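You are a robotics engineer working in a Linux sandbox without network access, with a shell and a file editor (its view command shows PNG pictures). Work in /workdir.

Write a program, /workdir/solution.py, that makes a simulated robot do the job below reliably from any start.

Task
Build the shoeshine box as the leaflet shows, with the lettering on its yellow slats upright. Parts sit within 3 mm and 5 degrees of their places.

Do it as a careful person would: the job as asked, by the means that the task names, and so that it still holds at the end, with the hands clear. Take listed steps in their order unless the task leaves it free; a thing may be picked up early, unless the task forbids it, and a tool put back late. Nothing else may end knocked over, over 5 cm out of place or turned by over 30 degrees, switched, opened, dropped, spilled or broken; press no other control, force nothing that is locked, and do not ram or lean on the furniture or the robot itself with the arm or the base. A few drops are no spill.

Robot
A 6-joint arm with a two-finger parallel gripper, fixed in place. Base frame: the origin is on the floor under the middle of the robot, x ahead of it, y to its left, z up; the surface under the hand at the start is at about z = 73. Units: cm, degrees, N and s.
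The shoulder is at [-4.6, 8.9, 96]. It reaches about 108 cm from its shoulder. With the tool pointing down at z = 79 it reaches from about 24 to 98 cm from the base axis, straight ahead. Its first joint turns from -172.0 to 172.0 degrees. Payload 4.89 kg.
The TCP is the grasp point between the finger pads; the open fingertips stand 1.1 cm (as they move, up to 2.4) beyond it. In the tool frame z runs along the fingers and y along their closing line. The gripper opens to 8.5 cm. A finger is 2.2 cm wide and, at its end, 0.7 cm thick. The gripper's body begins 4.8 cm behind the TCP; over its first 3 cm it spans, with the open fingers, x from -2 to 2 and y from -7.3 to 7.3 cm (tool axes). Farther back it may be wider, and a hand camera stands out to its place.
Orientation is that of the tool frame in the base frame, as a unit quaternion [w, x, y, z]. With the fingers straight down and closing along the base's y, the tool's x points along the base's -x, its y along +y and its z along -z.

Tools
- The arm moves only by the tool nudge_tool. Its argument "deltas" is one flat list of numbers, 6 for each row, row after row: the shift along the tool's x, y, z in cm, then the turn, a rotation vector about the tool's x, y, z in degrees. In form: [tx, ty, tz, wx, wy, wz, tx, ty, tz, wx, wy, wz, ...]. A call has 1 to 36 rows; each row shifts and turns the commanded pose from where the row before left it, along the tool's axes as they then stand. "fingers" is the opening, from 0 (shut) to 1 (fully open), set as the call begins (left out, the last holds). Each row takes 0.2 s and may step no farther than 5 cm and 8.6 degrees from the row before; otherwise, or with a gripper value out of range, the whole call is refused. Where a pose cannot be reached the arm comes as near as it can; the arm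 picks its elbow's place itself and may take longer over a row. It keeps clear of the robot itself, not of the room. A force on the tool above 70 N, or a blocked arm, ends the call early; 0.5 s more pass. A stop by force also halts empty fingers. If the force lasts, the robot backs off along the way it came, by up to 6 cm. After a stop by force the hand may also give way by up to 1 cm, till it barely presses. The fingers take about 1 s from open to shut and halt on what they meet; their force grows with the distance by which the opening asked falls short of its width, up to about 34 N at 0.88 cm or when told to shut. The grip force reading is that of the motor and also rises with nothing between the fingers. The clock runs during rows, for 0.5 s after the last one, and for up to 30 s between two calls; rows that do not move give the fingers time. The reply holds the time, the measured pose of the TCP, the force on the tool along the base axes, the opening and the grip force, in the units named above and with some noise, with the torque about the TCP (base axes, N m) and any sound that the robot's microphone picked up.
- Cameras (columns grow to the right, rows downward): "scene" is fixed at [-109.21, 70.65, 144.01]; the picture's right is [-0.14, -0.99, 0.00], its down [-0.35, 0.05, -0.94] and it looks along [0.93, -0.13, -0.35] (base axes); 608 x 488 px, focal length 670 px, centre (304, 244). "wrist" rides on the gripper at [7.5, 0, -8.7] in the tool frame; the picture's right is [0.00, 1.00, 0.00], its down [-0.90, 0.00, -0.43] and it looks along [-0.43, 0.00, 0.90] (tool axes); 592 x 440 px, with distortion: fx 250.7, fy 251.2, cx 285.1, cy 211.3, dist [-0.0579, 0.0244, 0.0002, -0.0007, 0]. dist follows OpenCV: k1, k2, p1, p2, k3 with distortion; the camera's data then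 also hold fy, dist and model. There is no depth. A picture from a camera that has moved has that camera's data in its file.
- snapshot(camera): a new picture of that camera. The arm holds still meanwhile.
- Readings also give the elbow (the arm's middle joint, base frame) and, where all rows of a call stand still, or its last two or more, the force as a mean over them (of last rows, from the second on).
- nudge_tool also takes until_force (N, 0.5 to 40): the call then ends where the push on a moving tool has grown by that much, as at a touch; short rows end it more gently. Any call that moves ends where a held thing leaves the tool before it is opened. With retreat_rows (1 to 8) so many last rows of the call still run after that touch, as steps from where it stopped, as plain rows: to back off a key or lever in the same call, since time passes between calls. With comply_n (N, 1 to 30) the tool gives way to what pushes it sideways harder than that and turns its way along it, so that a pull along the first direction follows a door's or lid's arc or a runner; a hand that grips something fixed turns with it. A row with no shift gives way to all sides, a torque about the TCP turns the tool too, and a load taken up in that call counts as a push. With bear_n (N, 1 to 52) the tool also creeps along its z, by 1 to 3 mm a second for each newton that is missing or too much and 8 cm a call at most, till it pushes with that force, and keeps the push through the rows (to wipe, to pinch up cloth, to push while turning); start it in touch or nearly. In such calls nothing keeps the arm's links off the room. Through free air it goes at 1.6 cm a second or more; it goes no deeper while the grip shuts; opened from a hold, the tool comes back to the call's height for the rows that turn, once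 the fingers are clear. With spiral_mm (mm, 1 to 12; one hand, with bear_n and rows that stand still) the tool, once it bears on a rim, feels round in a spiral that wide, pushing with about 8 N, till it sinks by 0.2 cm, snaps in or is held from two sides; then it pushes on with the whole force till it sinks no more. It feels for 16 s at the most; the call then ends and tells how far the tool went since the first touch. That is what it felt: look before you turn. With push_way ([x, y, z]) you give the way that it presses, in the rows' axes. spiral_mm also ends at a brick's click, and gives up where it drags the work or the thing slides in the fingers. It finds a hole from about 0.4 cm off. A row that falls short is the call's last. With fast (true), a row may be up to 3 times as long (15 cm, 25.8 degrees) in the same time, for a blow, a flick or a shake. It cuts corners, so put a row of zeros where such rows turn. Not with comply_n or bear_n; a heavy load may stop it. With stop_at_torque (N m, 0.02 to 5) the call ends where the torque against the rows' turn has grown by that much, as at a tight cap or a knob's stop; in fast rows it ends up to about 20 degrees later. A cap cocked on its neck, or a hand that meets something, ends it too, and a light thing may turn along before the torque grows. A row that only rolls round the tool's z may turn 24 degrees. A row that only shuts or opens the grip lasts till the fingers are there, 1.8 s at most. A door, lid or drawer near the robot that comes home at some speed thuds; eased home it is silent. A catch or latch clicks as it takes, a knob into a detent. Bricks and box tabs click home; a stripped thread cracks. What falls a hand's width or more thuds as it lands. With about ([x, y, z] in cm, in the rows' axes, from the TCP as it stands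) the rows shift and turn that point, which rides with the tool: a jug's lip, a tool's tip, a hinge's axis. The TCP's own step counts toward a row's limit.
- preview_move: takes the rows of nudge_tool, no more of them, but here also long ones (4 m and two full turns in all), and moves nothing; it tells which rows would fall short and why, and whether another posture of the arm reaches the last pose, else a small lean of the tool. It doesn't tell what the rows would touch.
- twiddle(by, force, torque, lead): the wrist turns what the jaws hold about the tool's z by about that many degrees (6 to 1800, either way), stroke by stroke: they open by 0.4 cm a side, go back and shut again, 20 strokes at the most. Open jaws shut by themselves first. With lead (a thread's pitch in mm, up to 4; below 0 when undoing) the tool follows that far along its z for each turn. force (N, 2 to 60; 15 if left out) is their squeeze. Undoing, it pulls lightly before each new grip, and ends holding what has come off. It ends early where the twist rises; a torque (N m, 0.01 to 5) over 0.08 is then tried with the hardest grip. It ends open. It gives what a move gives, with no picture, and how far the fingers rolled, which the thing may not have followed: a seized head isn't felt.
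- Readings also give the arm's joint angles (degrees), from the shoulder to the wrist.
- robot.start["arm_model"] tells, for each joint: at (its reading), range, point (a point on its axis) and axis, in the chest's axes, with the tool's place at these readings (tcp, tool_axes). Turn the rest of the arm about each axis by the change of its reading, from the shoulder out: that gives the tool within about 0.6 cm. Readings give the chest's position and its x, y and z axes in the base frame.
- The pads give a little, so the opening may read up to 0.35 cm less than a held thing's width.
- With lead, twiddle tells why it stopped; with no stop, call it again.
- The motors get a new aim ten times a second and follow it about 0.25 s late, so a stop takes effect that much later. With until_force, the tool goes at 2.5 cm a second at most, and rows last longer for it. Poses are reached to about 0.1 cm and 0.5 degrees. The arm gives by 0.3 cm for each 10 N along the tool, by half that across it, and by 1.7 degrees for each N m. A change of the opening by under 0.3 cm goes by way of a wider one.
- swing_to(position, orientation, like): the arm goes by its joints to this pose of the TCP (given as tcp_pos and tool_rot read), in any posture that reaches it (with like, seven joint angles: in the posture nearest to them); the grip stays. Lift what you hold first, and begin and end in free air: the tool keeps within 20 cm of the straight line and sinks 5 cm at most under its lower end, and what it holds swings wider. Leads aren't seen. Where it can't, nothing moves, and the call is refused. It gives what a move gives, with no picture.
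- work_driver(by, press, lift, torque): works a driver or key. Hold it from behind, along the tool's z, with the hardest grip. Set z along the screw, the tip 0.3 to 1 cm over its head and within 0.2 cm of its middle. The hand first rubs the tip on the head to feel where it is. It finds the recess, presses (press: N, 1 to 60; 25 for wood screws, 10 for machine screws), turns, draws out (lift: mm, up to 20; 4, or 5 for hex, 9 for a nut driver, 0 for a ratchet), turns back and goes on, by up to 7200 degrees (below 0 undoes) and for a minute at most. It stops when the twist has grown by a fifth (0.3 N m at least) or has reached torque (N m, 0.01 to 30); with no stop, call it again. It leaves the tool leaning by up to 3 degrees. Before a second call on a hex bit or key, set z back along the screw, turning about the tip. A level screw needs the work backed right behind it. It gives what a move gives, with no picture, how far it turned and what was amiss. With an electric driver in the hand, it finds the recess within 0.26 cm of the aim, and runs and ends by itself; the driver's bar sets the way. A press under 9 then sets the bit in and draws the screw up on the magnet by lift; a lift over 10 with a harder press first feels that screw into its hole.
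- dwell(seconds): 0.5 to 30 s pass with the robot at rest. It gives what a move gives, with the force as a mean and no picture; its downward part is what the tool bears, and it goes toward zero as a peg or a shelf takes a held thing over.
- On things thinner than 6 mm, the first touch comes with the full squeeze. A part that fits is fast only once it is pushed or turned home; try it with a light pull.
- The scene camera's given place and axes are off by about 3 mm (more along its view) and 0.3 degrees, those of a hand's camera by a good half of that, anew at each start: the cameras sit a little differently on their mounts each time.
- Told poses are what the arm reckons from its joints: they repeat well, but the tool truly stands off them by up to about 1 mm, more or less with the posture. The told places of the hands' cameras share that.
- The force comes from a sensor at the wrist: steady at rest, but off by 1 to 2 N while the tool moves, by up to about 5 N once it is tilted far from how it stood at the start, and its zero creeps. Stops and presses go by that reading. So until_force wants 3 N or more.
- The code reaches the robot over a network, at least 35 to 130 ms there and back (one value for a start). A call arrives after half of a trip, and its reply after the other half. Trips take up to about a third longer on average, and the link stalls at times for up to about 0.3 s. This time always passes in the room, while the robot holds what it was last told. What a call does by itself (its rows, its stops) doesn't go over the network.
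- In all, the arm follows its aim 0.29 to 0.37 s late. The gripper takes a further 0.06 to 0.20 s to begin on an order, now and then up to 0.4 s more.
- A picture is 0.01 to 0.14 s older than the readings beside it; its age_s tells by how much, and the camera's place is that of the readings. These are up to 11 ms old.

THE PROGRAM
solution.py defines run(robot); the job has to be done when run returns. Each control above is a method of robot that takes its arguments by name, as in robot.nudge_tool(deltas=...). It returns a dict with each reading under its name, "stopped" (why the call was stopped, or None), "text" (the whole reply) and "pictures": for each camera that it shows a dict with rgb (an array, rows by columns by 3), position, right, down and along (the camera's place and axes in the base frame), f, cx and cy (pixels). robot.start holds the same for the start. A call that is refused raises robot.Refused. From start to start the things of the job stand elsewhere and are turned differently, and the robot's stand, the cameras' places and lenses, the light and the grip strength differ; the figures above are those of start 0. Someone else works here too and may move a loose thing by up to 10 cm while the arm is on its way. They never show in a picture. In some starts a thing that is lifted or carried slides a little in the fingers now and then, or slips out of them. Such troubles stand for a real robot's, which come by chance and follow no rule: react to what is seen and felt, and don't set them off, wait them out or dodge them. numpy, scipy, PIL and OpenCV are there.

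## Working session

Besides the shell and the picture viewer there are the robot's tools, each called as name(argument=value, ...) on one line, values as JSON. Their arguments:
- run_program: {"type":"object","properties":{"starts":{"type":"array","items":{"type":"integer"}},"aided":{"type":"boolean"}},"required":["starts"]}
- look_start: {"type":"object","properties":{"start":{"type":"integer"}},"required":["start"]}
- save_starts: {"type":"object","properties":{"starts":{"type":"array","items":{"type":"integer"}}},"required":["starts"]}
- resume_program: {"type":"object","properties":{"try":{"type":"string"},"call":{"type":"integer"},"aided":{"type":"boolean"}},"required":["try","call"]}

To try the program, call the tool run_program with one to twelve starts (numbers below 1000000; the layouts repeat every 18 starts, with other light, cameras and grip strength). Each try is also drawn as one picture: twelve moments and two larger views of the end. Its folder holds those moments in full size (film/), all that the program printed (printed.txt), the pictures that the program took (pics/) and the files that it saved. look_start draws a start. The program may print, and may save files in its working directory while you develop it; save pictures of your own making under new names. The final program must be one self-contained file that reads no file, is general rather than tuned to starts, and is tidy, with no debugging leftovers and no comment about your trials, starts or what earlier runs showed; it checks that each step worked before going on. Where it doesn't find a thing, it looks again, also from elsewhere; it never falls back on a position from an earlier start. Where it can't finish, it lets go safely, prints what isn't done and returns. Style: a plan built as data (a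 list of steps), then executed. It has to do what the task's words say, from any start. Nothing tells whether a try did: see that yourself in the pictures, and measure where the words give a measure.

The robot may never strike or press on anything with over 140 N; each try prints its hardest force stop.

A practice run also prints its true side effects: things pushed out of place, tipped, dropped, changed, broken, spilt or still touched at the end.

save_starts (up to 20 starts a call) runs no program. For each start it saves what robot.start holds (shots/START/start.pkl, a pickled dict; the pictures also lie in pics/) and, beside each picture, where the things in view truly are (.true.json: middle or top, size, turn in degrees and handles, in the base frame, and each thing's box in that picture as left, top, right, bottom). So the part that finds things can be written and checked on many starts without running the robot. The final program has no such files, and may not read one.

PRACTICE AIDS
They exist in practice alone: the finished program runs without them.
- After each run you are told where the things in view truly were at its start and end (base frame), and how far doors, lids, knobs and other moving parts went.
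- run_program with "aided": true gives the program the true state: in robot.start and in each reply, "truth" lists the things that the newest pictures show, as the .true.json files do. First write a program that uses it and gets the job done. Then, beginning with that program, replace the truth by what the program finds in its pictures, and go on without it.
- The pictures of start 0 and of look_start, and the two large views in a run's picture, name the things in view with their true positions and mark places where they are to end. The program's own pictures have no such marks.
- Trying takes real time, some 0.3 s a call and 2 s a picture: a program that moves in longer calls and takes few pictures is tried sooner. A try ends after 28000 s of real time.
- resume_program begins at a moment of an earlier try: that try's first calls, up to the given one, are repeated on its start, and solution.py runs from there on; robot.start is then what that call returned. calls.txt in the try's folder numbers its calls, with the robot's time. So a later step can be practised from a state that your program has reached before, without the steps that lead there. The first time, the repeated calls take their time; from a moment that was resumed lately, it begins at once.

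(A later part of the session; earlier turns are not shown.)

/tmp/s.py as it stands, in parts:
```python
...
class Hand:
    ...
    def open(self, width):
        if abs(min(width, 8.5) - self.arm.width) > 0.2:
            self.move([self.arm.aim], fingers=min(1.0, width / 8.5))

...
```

run_program(starts=[118,119,120,121,122,123,124,125,126,127,128,129], aided=false)

```text
start 118: the program ran to its end; ended at 825 s after 462 calls; force stops 0; side effects: none; picture: runs/027_start118/film.png
truly, at the start (base frame, cm): floor board middle [45.0, 37.6, 73.8], turned -140.0 degrees; end panel middle [53.5, 16.8, 81.4], turned -45.0 degrees; end panel middle [58.8, 11.5, 81.4], turned -45.0 degrees; yellow slat middle [33.2, 46.6, 74.7], turned 38.0 degrees; notched slat middle [19.8, 55.5, 75.2], turned 45.0 degrees; yellow slat middle [22.9, 52.3, 75.2], turned 45.0 degrees; notched slat middle [16.6, 58.7, 75.2], turned 45.0 degrees; divider middle [65.3, 30.4, 77.6], turned -45.0 degrees; divider middle [68.7, 27.0, 77.6], turned -45.0 degrees; divider middle [72.1, 23.6, 77.6], turned -45.0 degrees; top board middle [13.2, 66.3, 75.1], turned 45.0 degrees; sole tread middle [38.6, 63.5, 74.5], turned -45.0 degrees; heel tread middle [37.6, 84.6, 74.5], turned -148.0 degrees; leaflet middle [71.0, 56.4, 86.3], turned -42.0 degrees
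truly, at the end (base frame, cm): floor board middle [45.0, 37.6, 73.8], turned -140.0 degrees; end panel middle [36.9, 30.8, 81.4], turned 40.0 degrees; end panel middle [53.2, 44.4, 81.4], turned -140.0 degrees; yellow slat middle [48.9, 33.0, 76.3], turned 40.0 degrees; notched slat middle [49.0, 33.0, 79.8], turned 40.0 degrees; yellow slat middle [41.2, 42.2, 76.3], turned -140.0 degrees; notched slat middle [41.2, 42.2, 79.8], turned -140.0 degrees; divider middle [41.3, 34.4, 78.7], turned -140.0 degrees; divider middle [49.0, 40.9, 78.7], turned -140.0 degrees; divider middle [45.2, 37.6, 78.7], turned -140.0 degrees; top board middle [45.1, 37.6, 88.8], turned 40.0 degrees; sole tread middle [50.1, 41.8, 89.6], turned 40.0 degrees; heel tread middle [39.9, 33.2, 89.9], turned 41.0 degrees; leaflet middle [71.0, 56.4, 86.3], turned -42.0 degrees
The shoeshine box is built.

start 119: the program ran to its end; ended at 838 s after 476 calls; force stops 0; side effects: none; picture: runs/027_start119/film.png
truly, at the start (base frame, cm): floor board middle [45.7, 32.4, 73.8], turned -147.0 degrees; end panel middle [57.0, 13.3, 81.4], turned -45.0 degrees; end panel middle [62.3, 8.0, 81.4], turned -45.0 degrees; yellow slat middle [32.4, 42.1, 74.7], turned 41.0 degrees; notched slat middle [23.3, 51.9, 75.2], turned 45.0 degrees; yellow slat middle [29.0, 48.8, 75.2], turned 45.0 degrees; notched slat middle [20.1, 55.1, 75.2], turned 45.0 degrees; divider middle [68.9, 26.9, 77.6], turned -45.0 degrees; divider middle [72.3, 23.5, 77.6], turned -45.0 degrees; divider middle [75.7, 20.1, 77.6], turned -45.0 degrees; top board middle [16.8, 62.7, 75.1], turned 45.0 degrees; sole tread middle [42.1, 60.0, 74.5], turned -45.0 degrees; heel tread middle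 [15.6, 77.8, 74.5], turned 77.0 degrees
truly, at the end (base frame, cm): floor board middle [45.7, 32.4, 73.8], turned -147.0 degrees; end panel middle [36.8, 26.6, 81.3], turned 33.0 degrees; end panel middle [54.6, 38.2, 81.4], turned -147.0 degrees; yellow slat middle [49.0, 27.3, 76.3], turned 33.0 degrees; notched slat middle [49.0, 27.3, 79.8], turned 33.0 degrees; yellow slat middle [42.5, 37.4, 76.3], turned 33.0 degrees; notched slat middle [42.4, 37.4, 79.8], turned -147.0 degrees; divider middle [41.6, 29.6, 78.7], turned -147.0 degrees; divider middle [50.0, 35.0, 78.7], turned -147.0 degrees; divider middle [45.8, 32.3, 78.7], turned -147.0 degrees; top board middle [45.8, 32.4, 88.8], turned 33.0 degrees; sole tread middle [51.3, 35.9, 89.6], turned 32.0 degrees; heel tread middle [40.1, 28.8, 89.9], turned 31.0 degrees; leaflet middle [76.0, 54.2, 86.3], turned -47.0 degrees
first divider: the divider slipped out of the fingers
The shoeshine box is built.

start 120: the program ran to its end; ended at 1011 s after 554 calls; force stops 0; side effects: none; picture: runs/027_start120/film.png
truly, at the start (base frame, cm): floor board middle [43.7, 40.2, 73.8], turned 55.0 degrees; end panel middle [46.4, 23.9, 81.4], turned -45.0 degrees; end panel middle [51.7, 18.6, 81.4], turned -45.0 degrees; yellow slat middle [32.6, 55.8, 74.7], turned 70.0 degrees; notched slat middle [14.5, 61.5, 75.2], turned 45.0 degrees; yellow slat middle [18.3, 58.8, 75.2], turned 49.0 degrees; notched slat middle [5.4, 66.5, 73.4], turned 45.0 degrees; divider middle [58.3, 37.5, 77.6], turned -45.0 degrees; divider middle [61.7, 34.1, 77.6], turned -45.0 degrees; divider middle [65.1, 30.7, 77.6], turned -45.0 degrees; top board middle [-2.7, 77.9, 73.7], turned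 -91.0 degrees; sole tread middle [28.4, 80.1, 74.2], turned -48.0 degrees; heel tread middle [35.1, 90.1, 74.5], turned 73.0 degrees
truly, at the end (base frame, cm): floor board middle [43.8, 40.2, 73.8], turned 55.0 degrees; end panel middle [37.7, 31.6, 81.4], turned 55.0 degrees; end panel middle [49.8, 49.0, 81.3], turned -125.0 degrees; yellow slat middle [48.7, 36.9, 76.3], turned 55.0 degrees; notched slat middle [48.7, 36.9, 79.8], turned -125.0 degrees; divider middle [40.9, 36.3, 78.7], turned -125.0 degrees; divider middle [46.5, 44.5, 78.7], turned -125.0 degrees; divider middle [43.8, 40.4, 78.7], turned -125.0 degrees; top board middle [43.8, 40.3, 88.8], turned -125.0 degrees; sole tread middle [47.6, 45.7, 89.6], turned 54.0 degrees; heel tread middle [40.0, 34.8, 89.9], turned 56.0 degrees; leaflet middle [63.9, 64.5, 86.3], turned -56.0 degrees
first end panel: the fingers met something beside the notched slat
The shoeshine box is built.

start 121: the program ran to its end; ended at 1028 s after 584 calls; force stops 0; side effects: none; picture: runs/027_start121/film.png
truly, at the start (base frame, cm): floor board middle [43.4, 48.3, 73.8], turned -28.0 degrees; end panel middle [46.4, 23.9, 81.4], turned -45.0 degrees; end panel middle [51.7, 18.6, 81.4], turned -45.0 degrees; yellow slat middle [21.6, 53.3, 74.7], turned 54.0 degrees; notched slat middle [12.4, 59.9, 75.2], turned 45.0 degrees; yellow slat middle [17.9, 58.9, 75.3], turned 46.0 degrees; notched slat middle [9.5, 65.7, 75.2], turned 45.0 degrees; divider middle [58.3, 37.5, 77.6], turned -45.0 degrees; divider middle [61.7, 34.1, 77.6], turned -45.0 degrees; divider middle [65.1, 30.7, 77.6], turned -45.0 degrees; top board middle [5.5, 78.8, 74.9], turned -172.0 degrees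; sole tread middle [31.5, 70.6, 74.5], turned -45.0 degrees; heel tread middle [37.8, 83.8, 74.5], turned 87.0 degrees
truly, at the end (base frame, cm): floor board middle [43.5, 48.3, 73.8], turned -28.0 degrees; end panel middle [52.8, 43.3, 81.3], turned 152.0 degrees; end panel middle [34.1, 53.3, 81.3], turned -28.0 degrees; yellow slat middle [46.3, 53.6, 76.3], turned 152.0 degrees; notched slat middle [46.4, 53.6, 79.8], turned -28.0 degrees; yellow slat middle [40.7, 43.0, 76.3], turned 152.0 degrees; notched slat middle [40.7, 42.9, 79.8], turned 152.0 degrees; divider middle [47.9, 45.9, 78.7], turned -28.0 degrees; divider middle [39.2, 50.6, 78.7], turned -28.0 degrees; divider middle [43.6, 48.2, 78.7], turned -28.0 degrees; top board middle [43.5, 48.2, 88.8], turned -28.0 degrees; sole tread middle [37.7, 51.3, 89.6], turned 151.0 degrees; heel tread middle [49.5, 45.0, 89.9], turned 152.0 degrees; leaflet middle [67.5, 61.0, 86.3], turned -37.0 degrees
first yellow slat: the yellow slat slipped out of the fingers
first notched slat: the notched slat slipped out of the fingers
first notched slat: the notched slat slipped out of the fingers
first notched slat: the fingers missed the notched slat
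The shoeshine box is built.

start 122: the program ran to its end; ended at 1181 s after 655 calls; force stops 0; side effects: none; picture: runs/027_start122/film.png
truly, at the start (base frame, cm): floor board middle [43.8, 42.2, 73.8], turned -152.0 degrees; end panel middle [46.4, 23.9, 81.4], turned -45.0 degrees; end panel middle [51.7, 18.6, 81.4], turned -45.0 degrees; yellow slat middle [30.6, 54.9, 74.7], turned 61.0 degrees; notched slat middle [12.7, 62.5, 75.2], turned 45.0 degrees; yellow slat middle [15.9, 59.4, 75.2], turned 45.0 degrees; notched slat middle [9.5, 65.7, 75.2], turned 45.0 degrees; divider middle [58.3, 37.5, 77.6], turned -45.0 degrees; divider middle [61.7, 34.1, 77.6], turned -45.0 degrees; divider middle [65.1, 30.7, 77.6], turned -45.0 degrees; top board middle [5.4, 79.9, 74.4], turned 47.0 degrees; sole tread middle [31.5, 70.6, 74.5], turned -45.0 degrees; heel tread middle [25.9, 84.2, 74.5], turned -11.0 degrees; leaflet middle [58.7, 69.6, 86.3], turned -44.0 degrees
truly, at the end (base frame, cm): floor board middle [43.8, 42.2, 73.8], turned -152.0 degrees; end panel middle [34.5, 37.2, 81.4], turned 28.0 degrees; end panel middle [53.2, 47.1, 81.4], turned -152.0 degrees; yellow slat middle [46.7, 36.8, 76.3], turned -152.0 degrees; notched slat middle [46.7, 36.8, 79.8], turned -152.0 degrees; yellow slat middle [41.1, 47.5, 76.3], turned 28.0 degrees; notched slat middle [41.1, 47.5, 79.8], turned 28.0 degrees; divider middle [39.4, 39.8, 78.7], turned -152.0 degrees; divider middle [48.2, 44.5, 78.7], turned -152.0 degrees; divider middle [44.0, 42.1, 78.7], turned -152.0 degrees; top board middle [43.9, 42.2, 88.8], turned -152.0 degrees; sole tread middle [49.8, 45.3, 89.6], turned 28.0 degrees; heel tread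 middle [38.0, 39.0, 89.9], turned 28.0 degrees; leaflet middle [58.7, 69.6, 86.3], turned -44.0 degrees
first yellow slat: the yellow slat slipped out of the fingers
third divider: the divider does not go into its seat
top board: the top board slipped out of the fingers
The shoeshine box is built.

start 123: the program ran to its end; ended at 943 s after 520 calls; force stops 0; side effects: none; picture: runs/027_start123/film.png
truly, at the start (base frame, cm): floor board middle [40.2, 54.9, 73.8], turned -38.0 degrees; end panel middle [49.9, 34.5, 81.4], turned -45.0 degrees; end panel middle [55.2, 29.2, 81.4], turned -45.0 degrees; yellow slat middle [22.6, 66.8, 75.2], turned 45.0 degrees; notched slat middle [16.2, 73.2, 75.2], turned 45.0 degrees; yellow slat middle [19.6, 70.1, 75.2], turned 45.0 degrees; notched slat middle [10.3, 78.3, 73.6], turned 45.0 degrees; divider middle [61.8, 48.1, 77.6], turned -45.0 degrees; divider middle [65.2, 44.7, 77.6], turned -45.0 degrees; divider middle [68.6, 41.3, 77.6], turned -45.0 degrees; top board middle [15.9, 93.1, 74.7], turned -147.0 degrees; sole tread middle [35.0, 81.2, 74.5], turned -45.0 degrees; heel tread middle [38.5, 91.0, 74.5], turned 18.0 degrees
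truly, at the end (base frame, cm): floor board middle [40.2, 54.9, 73.8], turned -37.0 degrees; end panel middle [48.6, 48.4, 81.3], turned 143.0 degrees; end panel middle [31.8, 61.3, 81.4], turned -37.0 degrees; yellow slat middle [43.8, 59.7, 76.3], turned 143.0 degrees; notched slat middle [36.5, 50.0, 79.8], turned 142.0 degrees; yellow slat middle [36.5, 50.1, 76.3], turned 143.0 degrees; notched slat middle [43.8, 59.6, 79.8], turned -37.0 degrees; divider middle [44.2, 51.8, 78.7], turned -37.0 degrees; divider middle [36.2, 57.9, 78.7], turned 143.0 degrees; divider middle [40.2, 54.8, 78.7], turned 142.0 degrees; top board middle [40.2, 54.8, 88.8], turned -38.0 degrees; sole tread middle [34.9, 58.8, 89.6], turned 142.0 degrees; heel tread middle [45.5, 50.7, 89.9], turned 143.0 degrees; leaflet middle [71.8, 70.9, 86.3], turned -57.0 degrees
The shoeshine box is built.

start 124: the program ran to its end; ended at 960 s after 525 calls; force stops 0; side effects: none; picture: runs/027_start124/film.png
truly, at the start (base frame, cm): floor board middle [44.5, 42.1, 73.8], turned 149.0 degrees; end panel middle [53.5, 23.9, 81.4], turned -45.0 degrees; end panel middle [58.8, 18.6, 81.4], turned -45.0 degrees; yellow slat middle [28.4, 52.9, 74.7], turned 45.0 degrees; notched slat middle [21.4, 61.5, 75.2], turned 46.0 degrees; yellow slat middle [22.9, 59.4, 75.2], turned 45.0 degrees; notched slat middle [16.6, 65.7, 75.2], turned 45.0 degrees; divider middle [65.3, 37.5, 77.6], turned -45.0 degrees; divider middle [68.7, 34.1, 77.6], turned -45.0 degrees; divider middle [72.1, 30.7, 77.6], turned -45.0 degrees; top board middle [7.7, 79.3, 74.6], turned -76.0 degrees; sole tread middle [38.6, 70.6, 74.5], turned -45.0 degrees; heel tread middle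 [28.5, 80.7, 74.8], turned -45.0 degrees
truly, at the end (base frame, cm): floor board middle [44.6, 42.1, 73.8], turned 150.0 degrees; end panel middle [53.7, 36.8, 81.3], turned 150.0 degrees; end panel middle [35.4, 47.5, 81.4], turned -30.0 degrees; notched slat middle [47.7, 47.3, 79.8], turned 150.0 degrees; yellow slat middle [41.5, 37.0, 76.3], turned 150.0 degrees; notched slat middle [41.5, 36.9, 79.8], turned 149.0 degrees; divider middle [48.9, 39.6, 78.7], turned -31.0 degrees; divider middle [40.3, 44.7, 78.7], turned -31.0 degrees; divider middle [44.7, 42.2, 78.7], turned -31.0 degrees; top board middle [44.6, 42.1, 88.8], turned -30.0 degrees; sole tread middle [38.9, 45.4, 89.6], turned 150.0 degrees; heel tread middle [50.4, 38.7, 89.9], turned 149.0 degrees; leaflet middle [70.1, 64.0, 86.3], turned -35.0 degrees
top board: the top board slipped out of the fingers
sole tread: the sole tread slipped out of the fingers
The shoeshine box is built.

start 125: the program ran to its end; ended at 889 s after 540 calls; force stops 0; side effects: none; picture: runs/027_start125/film.png
truly, at the start (base frame, cm): floor board middle [38.8, 41.1, 73.8], turned 31.0 degrees; end panel middle [42.9, 20.4, 81.4], turned -45.0 degrees; end panel middle [48.2, 15.1, 81.4], turned -45.0 degrees; yellow slat middle [19.4, 48.3, 74.7], turned 23.0 degrees; notched slat middle [9.2, 59.0, 75.2], turned 45.0 degrees; yellow slat middle [12.7, 53.1, 75.2], turned 42.0 degrees; notched slat middle [6.0, 62.2, 75.2], turned 45.0 degrees; divider middle [54.7, 33.9, 77.6], turned -45.0 degrees; divider middle [58.1, 30.5, 77.6], turned -45.0 degrees; divider middle [61.5, 27.2, 77.6], turned -45.0 degrees; top board middle [-2.3, 67.2, 75.1], turned -153.0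 degrees; sole tread middle [21.7, 69.7, 74.3], turned -66.0 degrees; heel tread middle [16.9, 83.6, 74.5], turned 176.0 degrees
truly, at the end (base frame, cm): floor board middle [38.8, 41.1, 73.8], turned 31.0 degrees; end panel middle [29.6, 35.6, 81.4], turned 31.0 degrees; end panel middle [47.9, 46.6, 81.3], turned -149.0 degrees; yellow slat middle [41.9, 36.0, 76.3], turned -149.0 degrees; notched slat middle [41.9, 36.0, 79.8], turned 31.0 degrees; yellow slat middle [35.7, 46.2, 76.3], turned 31.0 degrees; notched slat middle [35.7, 46.3, 79.8], turned 31.0 degrees; divider middle [34.5, 38.5, 78.7], turned -149.0 degrees; divider middle [43.0, 43.7, 78.7], turned -149.0 degrees; divider middle [38.8, 41.2, 78.7], turned -149.0 degrees; top board middle [38.7, 41.2, 88.8], turned -149.0 degrees; sole tread middle [44.4, 44.6, 89.6], turned 30.0 degrees; heel tread middle [33.0, 37.7, 89.9], turned 32.0 degrees; leaflet middle [57.0, 64.7, 86.3], turned -45.0 degrees
The shoeshine box is built.

start 126: the program ran to its end; ended at 1017 s after 553 calls; force stops 0; side effects: none; picture: runs/027_start126/film.png
truly, at the start (base frame, cm): floor board middle [48.4, 39.8, 73.8], turned 125.0 degrees; end panel middle [60.5, 23.9, 81.4], turned -45.0 degrees; end panel middle [65.8, 18.6, 81.4], turned -45.0 degrees; yellow slat middle [35.7, 51.2, 73.4], turned 34.0 degrees; notched slat middle [30.1, 62.9, 75.2], turned 46.0 degrees; yellow slat middle [30.3, 57.0, 75.2], turned 45.0 degrees; notched slat middle [23.7, 65.7, 75.2], turned 45.0 degrees; divider middle [72.4, 37.5, 77.6], turned -45.0 degrees; divider middle [75.8, 34.1, 77.6], turned -45.0 degrees; divider middle [79.2, 30.7, 77.6], turned -45.0 degrees; top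 board middle [20.3, 73.3, 75.1], turned 45.0 degrees; sole tread middle [49.0, 64.7, 74.3], turned -74.0 degrees; heel tread middle [59.9, 55.9, 74.5], turned -124.0 degrees; leaflet middle [70.8, 71.2, 86.3], turned -42.0 degrees
truly, at the end (base frame, cm): floor board middle [48.6, 39.6, 73.8], turned 125.0 degrees; end panel middle [54.7, 31.0, 81.4], turned 126.0 degrees; end panel middle [42.5, 48.4, 81.3], turned -55.0 degrees; yellow slat middle [43.7, 36.1, 76.3], turned 125.0 degrees; notched slat middle [53.5, 43.1, 79.8], turned 125.0 degrees; yellow slat middle [53.5, 43.1, 76.3], turned 125.0 degrees; notched slat middle [43.7, 36.2, 79.8], turned 125.0 degrees; divider middle [51.5, 35.6, 78.7], turned -55.0 degrees; divider middle [45.8, 43.8, 78.7], turned 125.0 degrees; divider middle [48.7, 39.6, 78.7], turned 125.0 degrees; top board middle [48.6, 39.6, 88.8], turned 125.0 degrees; sole tread middle [44.9, 45.1, 89.6], turned 124.0 degrees; heel tread middle [52.5, 34.1, 89.9], turned 125.0 degrees; leaflet middle [70.8, 71.2, 86.3], turned -42.0 degrees
first divider: the divider cannot reach its seat as it is held
The shoeshine box is built.

start 127: the program ran to its end; ended at 758 s after 444 calls; force stops 0; side effects: none; picture: runs/027_start127/film.png
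truly, at the start (base frame, cm): floor board middle [35.4, 47.4, 73.8], turned 166.0 degrees; end panel middle [46.4, 23.9, 81.4], turned -45.0 degrees; end panel middle [51.7, 18.6, 81.4], turned -45.0 degrees; yellow slat middle [19.1, 56.2, 75.2], turned 45.0 degrees; notched slat middle [12.7, 62.5, 75.2], turned 45.0 degrees; yellow slat middle [15.9, 59.4, 75.2], turned 45.0 degrees; notched slat middle [9.5, 65.7, 75.2], turned 45.0 degrees; divider middle [58.3, 37.5, 77.6], turned -45.0 degrees; divider middle [61.7, 34.1, 77.6], turned -45.0 degrees; divider middle [65.1, 30.7, 77.6], turned -45.0 degrees; top board middle [0.5, 76.5, 74.6], turned 9.0 degrees; sole tread middle [31.4, 78.4, 74.3], turned 70.0 degrees; heel tread middle [21.7, 85.7, 74.5], turned 168.0 degrees
truly, at the end (base frame, cm): floor board middle [35.4, 47.4, 73.8], turned 166.0 degrees; end panel middle [45.7, 44.9, 81.3], turned 166.0 degrees; end panel middle [25.1, 49.9, 81.3], turned -14.0 degrees; yellow slat middle [36.8, 53.3, 76.3], turned 166.0 degrees; notched slat middle [36.8, 53.3, 79.8], turned 166.0 degrees; yellow slat middle [34.0, 41.6, 76.3], turned 166.0 degrees; notched slat middle [33.9, 41.6, 79.8], turned 166.0 degrees; divider middle [40.2, 46.3, 78.7], turned -14.0 degrees; divider middle [30.5, 48.8, 78.7], turned -14.0 degrees; divider middle [35.4, 47.4, 78.7], turned -14.0 degrees; top board middle [35.3, 47.5, 88.8], turned 166.0 degrees; sole tread middle [28.9, 49.0, 89.6], turned 166.0 degrees; heel tread middle [41.8, 45.9, 89.9], turned 165.0 degrees; leaflet middle [66.7, 60.3, 86.3], turned -57.0 degrees
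The shoeshine box is built.

start 128: the program ran to its end; ended at 906 s after 503 calls; force stops 0; side effects: none; picture: runs/027_start128/film.png
truly, at the start (base frame, cm): floor board middle [42.3, 45.9, 73.8], turned 162.0 degrees; end panel middle [57.0, 27.4, 81.4], turned -45.0 degrees; end panel middle [62.3, 22.1, 81.4], turned -45.0 degrees; yellow slat middle [29.7, 59.7, 75.2], turned 45.0 degrees; notched slat middle [23.3, 66.1, 75.2], turned 45.0 degrees; yellow slat middle [26.5, 62.9, 75.2], turned 45.0 degrees; notched slat middle [20.1, 69.3, 75.2], turned 45.0 degrees; divider middle [68.9, 41.0, 77.6], turned -45.0 degrees; divider middle [72.3, 37.6, 77.6], turned -45.0 degrees; divider middle [75.7, 34.2, 77.6], turned -45.0 degrees; top board middle [8.4, 75.9, 74.7], turned 4.0 degrees; sole tread middle [42.1, 74.1, 74.5], turned -45.0 degrees; heel tread middle [50.0, 66.6, 74.5], turned -119.0 degrees
truly, at the end (base frame, cm): floor board middle [42.3, 45.9, 73.8], turned 162.0 degrees; end panel middle [52.4, 42.8, 81.4], turned 162.0 degrees; end panel middle [32.2, 49.2, 81.4], turned -17.0 degrees; yellow slat middle [44.2, 51.7, 76.3], turned 162.0 degrees; notched slat middle [44.2, 51.7, 79.8], turned 162.0 degrees; yellow slat middle [40.5, 40.3, 76.3], turned 162.0 degrees; notched slat middle [40.6, 40.3, 79.8], turned 162.0 degrees; divider middle [47.1, 44.5, 78.7], turned -18.0 degrees; divider middle [37.5, 47.4, 78.7], turned -18.0 degrees; divider middle [42.4, 46.0, 78.7], turned -18.0 degrees; top board middle [42.4, 46.0, 88.8], turned 162.0 degrees; sole tread middle [36.1, 48.0, 89.6], turned 163.0 degrees; heel tread middle [48.7, 44.0, 89.9], turned 163.0 degrees; leaflet middle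 [73.8, 71.6, 86.3], turned -48.0 degrees
second divider: the divider cannot reach its seat as it is held
The shoeshine box is built.

start 129: the program ran to its end; ended at 889 s after 494 calls; force stops 0; side effects: none; picture: runs/027_start129/film.png
truly, at the start (base frame, cm): floor board middle [45.5, 50.9, 73.8], turned 176.0 degrees; end panel middle [60.5, 31.0, 81.4], turned -45.0 degrees; end panel middle [65.8, 25.7, 81.4], turned -45.0 degrees; yellow slat middle [33.2, 63.3, 75.2], turned 45.0 degrees; notched slat middle [26.8, 69.6, 75.2], turned 45.0 degrees; yellow slat middle [29.0, 65.5, 75.2], turned 45.0 degrees; notched slat middle [23.7, 72.8, 75.2], turned 45.0 degrees; divider middle [72.4, 44.5, 77.6], turned -45.0 degrees; divider middle [75.8, 41.2, 77.6], turned -45.0 degrees; divider middle [79.2, 37.8, 77.6], turned -45.0 degrees; top board middle [13.2, 82.5, 74.4], turned 36.0 degrees; sole tread middle [48.7, 78.4, 74.2], turned 136.0 degrees; heel tread middle [39.1, 93.6, 74.5], turned -91.0 degrees
truly, at the end (base frame, cm): floor board middle [45.5, 50.9, 73.8], turned 176.0 degrees; end panel middle [56.1, 50.2, 81.4], turned 176.0 degrees; end panel middle [35.0, 51.7, 81.4], turned -4.0 degrees; yellow slat middle [45.9, 57.0, 76.3], turned 176.0 degrees; notched slat middle [46.0, 57.0, 79.8], turned 176.0 degrees; yellow slat middle [45.1, 45.0, 76.3], turned 176.0 degrees; notched slat middle [45.1, 44.9, 79.8], turned 176.0 degrees; divider middle [50.5, 50.7, 78.7], turned -4.0 degrees; divider middle [40.5, 51.3, 78.7], turned -4.0 degrees; divider middle [45.5, 50.9, 78.7], turned -4.0 degrees; top board middle [45.6, 51.0, 88.8], turned 176.0 degrees; sole tread middle [39.0, 51.4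, 89.6], turned 176.0 degrees; heel tread middle [52.3, 50.5, 89.9], turned 177.0 degrees; leaflet middle [76.2, 77.3, 86.3], turned -45.0 degrees
The shoeshine box is built.
```

```bash
cd /workdir && cat > dev/end027.txt <<'E'
027_start118 45.0 37.6 40|P 36.9 30.8 81.4 40;P 53.2 44.4 81.4 -140;Y 48.9 33.0 76.3 40;N 49.0 33.0 79.8 40;Y 41.2 42.2 76.3 -140;N 41.2 42.2 79.8 -140;D 41.3 34.4 78.7 -140;D 49.0 40.9 78.7 -140;D 45.2 37.6 78.7 -140;T 45.1 37.6 88.8 40;S 50.1 41.8 89.6 40;H 39.9 33.2 89.9 41
027_start119 45.7 32.4 33|P 36.8 26.6 81.3 33;P 54.6 38.2 81.4 -147;Y 49.0 27.3 76.3 33;N 49.0 27.3 79.8 33;Y 42.5 37.4 76.3 33;N 42.4 37.4 79.8 -147;D 41.6 29.6 78.7 -147;D 50.0 35.0 78.7 -147;D 45.8 32.3 78.7 -147;T 45.8 32.4 88.8 33;S 51.3 35.9 89.6 32;H 40.1 28.8 89.9 31
027_start120 43.8 40.2 55|P 37.7 31.6 81.4 55;P 49.8 49.0 81.3 -125;Y 48.7 36.9 76.3 55;N 48.7 36.9 79.8 -125;D 40.9 36.3 78.7 -125;D 46.5 44.5 78.7 -125;D 43.8 40.4 78.7 -125;T 43.8 40.3 88.8 -125;S 47.6 45.7 89.6 54;H 40.0 34.8 89.9 56
027_start121 43.5 48.3 -28|P 52.8 43.3 81.3 152;P 34.1 53.3 81.3 -28;Y 46.3 53.6 76.3 152;N 46.4 53.6 79.8 -28;Y 40.7 43.0 76.3 152;N 40.7 42.9 79.8 152;D 47.9 45.9 78.7 -28;D 39.2 50.6 78.7 -28;D 43.6 48.2 78.7 -28;T 43.5 48.2 88.8 -28;S 37.7 51.3 89.6 151;H 49.5 45.0 89.9 152
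027_start122 43.8 42.2 28|P 34.5 37.2 81.4 28;P 53.2 47.1 81.4 -152;Y 46.7 36.8 76.3 -152;N 46.7 36.8 79.8 -152;Y 41.1 47.5 76.3 28;N 41.1 47.5 79.8 28;D 39.4 39.8 78.7 -152;D 48.2 44.5 78.7 -152;D 44.0 42.1 78.7 -152;T 43.9 42.2 88.8 -152;S 49.8 45.3 89.6 28;H 38.0 39.0 89.9 28
027_start123 40.2 54.9 -37.4|P 48.6 48.4 81.3 143;P 31.8 61.3 81.4 -37;Y 43.8 59.7 76.3 143;N 36.5 50.0 79.8 142;Y 36.5 50.1 76.3 143;N 43.8 59.6 79.8 -37;D 44.2 51.8 78.7 -37;D 36.2 57.9 78.7 143;D 40.2 54.8 78.7 142;T 40.2 54.8 88.8 -38;S 34.9 58.8 89.6 142;H 45.5 50.7 89.9 143
027_start124 44.6 42.1 149.6|P 53.7 36.8 81.3 150;P 35.4 47.5 81.4 -30;N 47.7 47.3 79.8 150;Y 41.5 37.0 76.3 150;N 41.5 36.9 79.8 149;D 48.9 39.6 78.7 -31;D 40.3 44.7 78.7 -31;D 44.7 42.2 78.7 -31;T 44.6 42.1 88.8 -30;S 38.9 45.4 89.6 150;H 50.4 38.7 89.9 149
027_start125 38.8 41.1 31|P 29.6 35.6 81.4 31;P 47.9 46.6 81.3 -149;Y 41.9 36.0 76.3 -149;N 41.9 36.0 79.8 31;Y 35.7 46.2 76.3 31;N 35.7 46.3 79.8 31;D 34.5 38.5 78.7 -149;D 43.0 43.7 78.7 -149;D 38.8 41.2 78.7 -149;T 38.7 41.2 88.8 -149;S 44.4 44.6 89.6 30;H 33.0 37.7 89.9 32
027_start126 48.6 39.6 125|P 54.7 31.0 81.4 126;P 42.5 48.4 81.3 -55;Y 43.7 36.1 76.3 125;N 53.5 43.1 79.8 125;Y 53.5 43.1 76.3 125;N 43.7 36.2 79.8 125;D 51.5 35.6 78.7 -55;D 45.8 43.8 78.7 125;D 48.7 39.6 78.7 125;T 48.6 39.6 88.8 125;S 44.9 45.1 89.6 124;H 52.5 34.1 89.9 125
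027_start127 35.4 47.4 166|P 45.7 44.9 81.3 166;P 25.1 49.9 81.3 -14;Y 36.8 53.3 76.3 166;N 36.8 53.3 79.8 166;Y 34.0 41.6 76.3 166;N 33.9 41.6 79.8 166;D 40.2 46.3 78.7 -14;D 30.5 48.8 78.7 -14;D 35.4 47.4 78.7 -14;T 35.3 47.5 88.8 166;S 28.9 49.0 89.6 166;H 41.8 45.9 89.9 165
027_start128 42.3 45.9 162.3|P 52.4 42.8 81.4 162;P 32.2 49.2 81.4 -17;Y 44.2 51.7 76.3 162;N 44.2 51.7 79.8 162;Y 40.5 40.3 76.3 162;N 40.6 40.3 79.8 162;D 47.1 44.5 78.7 -18;D 37.5 47.4 78.7 -18;D 42.4 46.0 78.7 -18;T 42.4 46.0 88.8 162;S 36.1 48.0 89.6 163;H 48.7 44.0 89.9 163
027_start129 45.5 50.9 176|P 56.1 50.2 81.4 176;P 35.0 51.7 81.4 -4;Y 45.9 57.0 76.3 176;N 46.0 57.0 79.8 176;Y 45.1 45.0 76.3 176;N 45.1 44.9 79.8 176;D 50.5 50.7 78.7 -4;D 40.5 51.3 78.7 -4;D 45.5 50.9 78.7 -4;T 45.6 51.0 88.8 176;S 39.0 51.4 89.6 176;H 52.3 50.5 89.9 177
E
python3 dev/check.py dev/end027.txt
```

```text
027_start118 12 parts; worst 0.2 D [ 0.15 -0.13  0.  ] worst turn 1.0 >0.2: [('D', [0.15, -0.13, 0.0])]
027_start119 12 parts; worst 0.16 D [ 0.02 -0.16  0.  ] worst turn 2.0 >0.2: []
027_start120 10 parts; worst 0.26 D [0.07 0.25 0.  ] worst turn 1.0 >0.2: [('D', [0.07, 0.25, 0.0])]
027_start121 12 parts; worst 0.18 H [ 0.15 -0.1   0.  ] worst turn 1.0 >0.2: []
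027_start122 12 parts; worst 0.22 D [ 0.13 -0.18  0.  ] worst turn 0.0 >0.2: [('D', [0.13, -0.18, 0.0])]
027_start123 12 parts; worst 0.14 S [ 0.07 -0.12  0.  ] worst turn 0.6000000000000227 >0.2: []
027_start124 11 parts; worst 0.14 D [-0.04 -0.14  0.  ] worst turn 0.5999999999999943 >0.2: []
027_start125 12 parts; worst 0.14 T [-0.03  0.14  0.  ] worst turn 1.0 >0.2: []
027_start126 12 parts; worst 0.13 P [ 0.11 -0.05 -0.05] worst turn 1.0 >0.2: []
027_start127 12 parts; worst 0.2 D [ 0.09 -0.17  0.  ] worst turn 1.0 >0.2: []
027_start128 12 parts; worst 0.22 N [-0.08 -0.2  -0.05] worst turn 0.6999999999999886 >0.2: [('N', [-0.08, -0.2, -0.05])]
027_start129 12 parts; worst 0.15 D [-0.   -0.15  0.  ] worst turn 1.0 >0.2: []
```

View /workdir/v/letters.png

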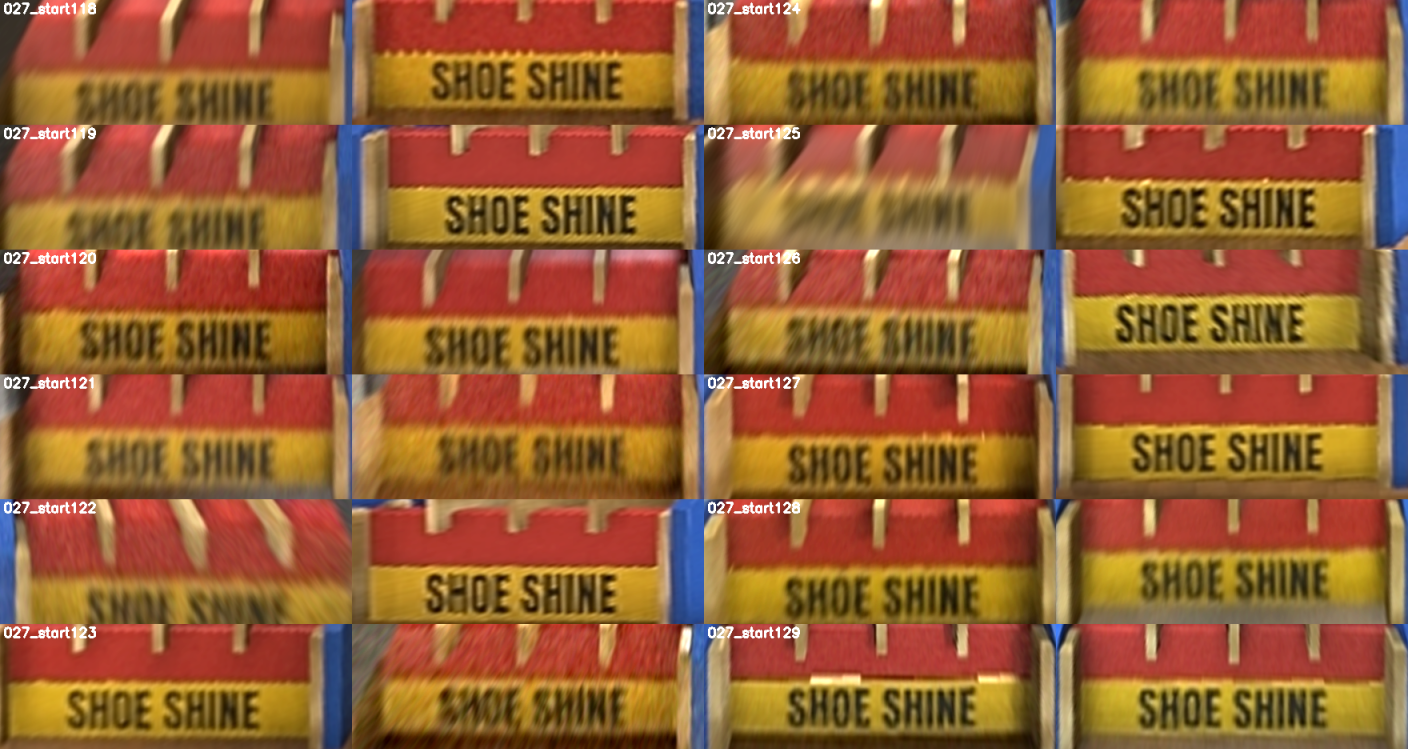

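```bash
cd /workdir && cat > dev/g6.py <<'E'
import sys,numpy as np
from scipy.optimize import least_squares
SEAT={'P':[(s*10.6,0) for s in (-1,1)],'Y':[(0,s*6.05) for s in (-1,1)],'N':[(0,s*6.05) for s in (-1,1)],
      'D':[(x,0) for x in (-5,0,5)],'T':[(0,0)],'S':[(s*6.65,0) for s in (-1,1)],'H':[(s*6.7,0) for s in (-1,1)]}
E={k:[] for k in SEAT}
for f in sys.argv[1:]:
  for line in open(f):
    head,rest=line.split('|'); run,fx,fy,fa=head.split(); fx,fy,fa=map(float,(fx,fy,fa))
    items=[(i.split()[0],np.array(i.split()[1:],float)) for i in rest.split(';')]
    def errs(p):
        c,s=np.cos(np.radians(p[2])),np.sin(np.radians(p[2])); R=np.array([[c,-s],[s,c]])
        return [min(((v[:2]-p[:2])@R-q for q in SEAT[k]),key=np.linalg.norm) for k,v in items]
    r=least_squares(lambda p:np.r_[(p[:2]-[fx,fy])/0.03,(p[2]-fa)/0.3,np.concatenate([e/0.06 for e,(k,_) in zip(errs(p),items) if k in 'PYN'])],[fx,fy,fa])
    e=errs(r.x)
    for d,(k,_) in zip(e,items): E[k].append(d)
    print(run,[d.round(2).tolist() for d,(k,_) in zip(e,items) if k=='D'])
for k,v in E.items():
    v=np.array(v); print(k,len(v),'rms',np.sqrt((v**2).mean(0)).round(3),'max',np.abs(v).max(0).round(2),'norm max',np.linalg.norm(v,axis=1).max().round(2))
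E
python3 dev/g6.py dev/end023.txt dev/end027.txt; ls runs/027_start125/pics | sort -n | tail -12
```

```text
023_start94 [[-0.01, 0.01], [0.08, 0.08], [0.03, 0.04]]
023_start95 [[0.07, -0.13], [0.04, -0.16], [0.06, 0.1]]
023_start96 [[0.04, -0.01], [-0.03, 0.01], [0.05, 0.03]]
023_start97 [[0.1, -0.01], [0.06, -0.14], [0.04, -0.1]]
023_start98 [[-0.06, 0.01], [-0.03, -0.19], [-0.01, -0.13]]
023_start99 [[-0.04, -0.11], [-0.01, -0.05], [-0.02, -0.08]]
023_start100 [[-0.09, 0.03], [-0.03, 0.03], [-0.06, 0.03]]
023_start101 [[-0.12, 0.06], [-0.16, 0.05], [-0.11, 0.1]]
023_start102 [[0.01, 0.03], [0.11, -0.07], [0.07, -0.2]]
023_start103 [[-0.11, -0.03], [0.01, 0.03], [-0.03, 0.07]]
023_start104 [[-0.08, -0.06], [-0.1, -0.03], [-0.13, -0.02]]
023_start105 [[-0.03, 0.11], [-0.03, 0.05], [-0.05, -0.06]]
027_start118 [[0.08, -0.05], [0.15, -0.01], [0.12, -0.1]]
027_start119 [[0.04, -0.09], [0.02, -0.14], [0.03, -0.12]]
027_start120 [[0.11, 0.1], [0.04, 0.18], [0.13, 0.05]]
027_start121 [[0.01, -0.04], [0.12, 0.02], [0.13, -0.03]]
027_start122 [[-0.04, -0.02], [-0.07, 0.03], [0.1, -0.13]]
027_start123 [[0.06, 0.0], [-0.0, -0.01], [0.06, -0.04]]
027_start124 [[0.0, -0.01], [-0.0, -0.05], [-0.06, -0.12]]
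027_start125 [[-0.02, -0.02], [-0.06, 0.05], [0.05, 0.07]]
027_start126 [[0.04, -0.05], [0.02, -0.11], [-0.08, -0.06]]
027_start127 [[0.06, -0.06], [0.08, -0.18], [-0.01, 0.02]]
027_start128 [[0.01, -0.06], [0.04, 0.09], [-0.05, -0.06]]
027_start129 [[0.02, -0.11], [0.03, -0.01], [0.02, 0.04]]
P 48 rms [0.04  0.028] max [0.12 0.08] norm max 0.12
Y 40 rms [0.047 0.056] max [0.09 0.12] norm max 0.12
N 43 rms [0.043 0.044] max [0.08 0.13] norm max 0.15
D 72 rms [0.07  0.082] max [0.16 0.2 ] norm max 0.21
T 24 rms [0.06  0.061] max [0.13 0.12] norm max 0.15
S 24 rms [0.079 0.068] max [0.18 0.12] norm max 0.18
H 24 rms [0.075 0.066] max [0.17 0.13] norm max 0.19
557_scene.json
557_scene.png
561_wrist.json
561_wrist.png
563_wrist.json
563_wrist.png
565_wrist.json
565_wrist.png
567_wrist.json
567_wrist.png
568_scene.json
568_scene.png
```

View /workdir/runs/027_start125/film.png

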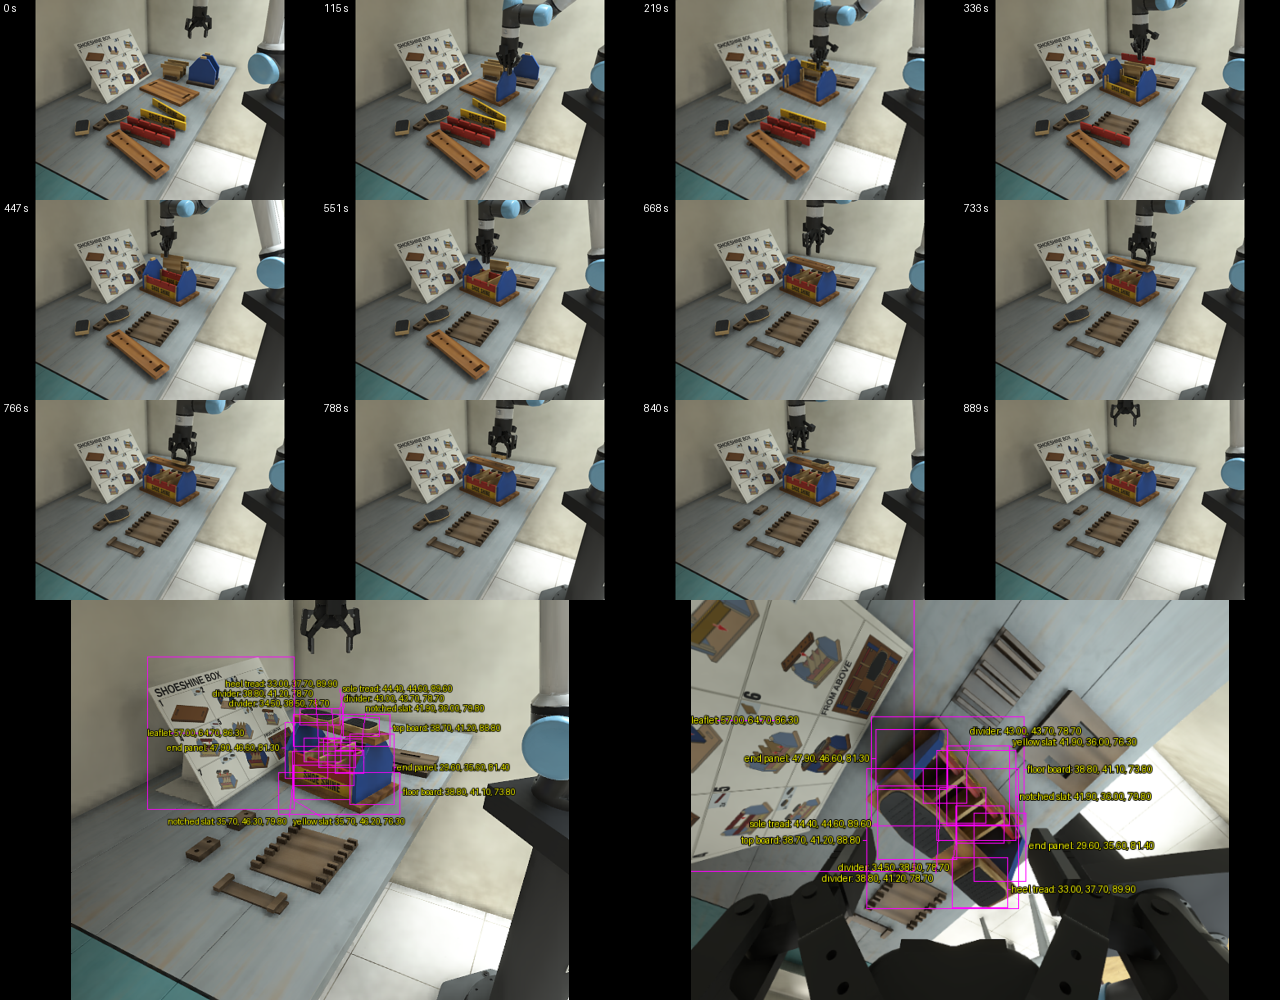

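```bash
cd /workdir && ls runs/027_start125/film && python3 - <<'E'
import glob,cv2,numpy as np
fs=sorted(glob.glob('/workdir/runs/027_start125/film/*.png')+glob.glob('/workdir/runs/027_start125/film/*.jpg'))
ims=[cv2.imread(f) for f in fs]; print([(f.split('/')[-1],i.shape) for f,i in zip(fs,ims)])
t=[cv2.resize(ims[k][110:290,260:440],None,fx=4,fy=4,interpolation=cv2.INTER_CUBIC) for k in (2,3)]
cv2.imwrite('/workdir/v/z125.png',np.hstack(t))
E
```

```text
00_0s.png
01_115s.png
02_219s.png
03_336s.png
04_447s.png
05_551s.png
06_668s.png
07_733s.png
08_766s.png
09_788s.png
10_840s.png
11_889s.png
[('00_0s.png', (400, 640, 3)), ('01_115s.png', (400, 640, 3)), ('02_219s.png', (400, 640, 3)), ('03_336s.png', (400, 640, 3)), ('04_447s.png', (400, 640, 3)), ('05_551s.png', (400, 640, 3)), ('06_668s.png', (400, 640, 3)), ('07_733s.png', (400, 640, 3)), ('08_766s.png', (400, 640, 3)), ('09_788s.png', (400, 640, 3)), ('10_840s.png', (400, 640, 3)), ('11_889s.png', (400, 640, 3))]
```

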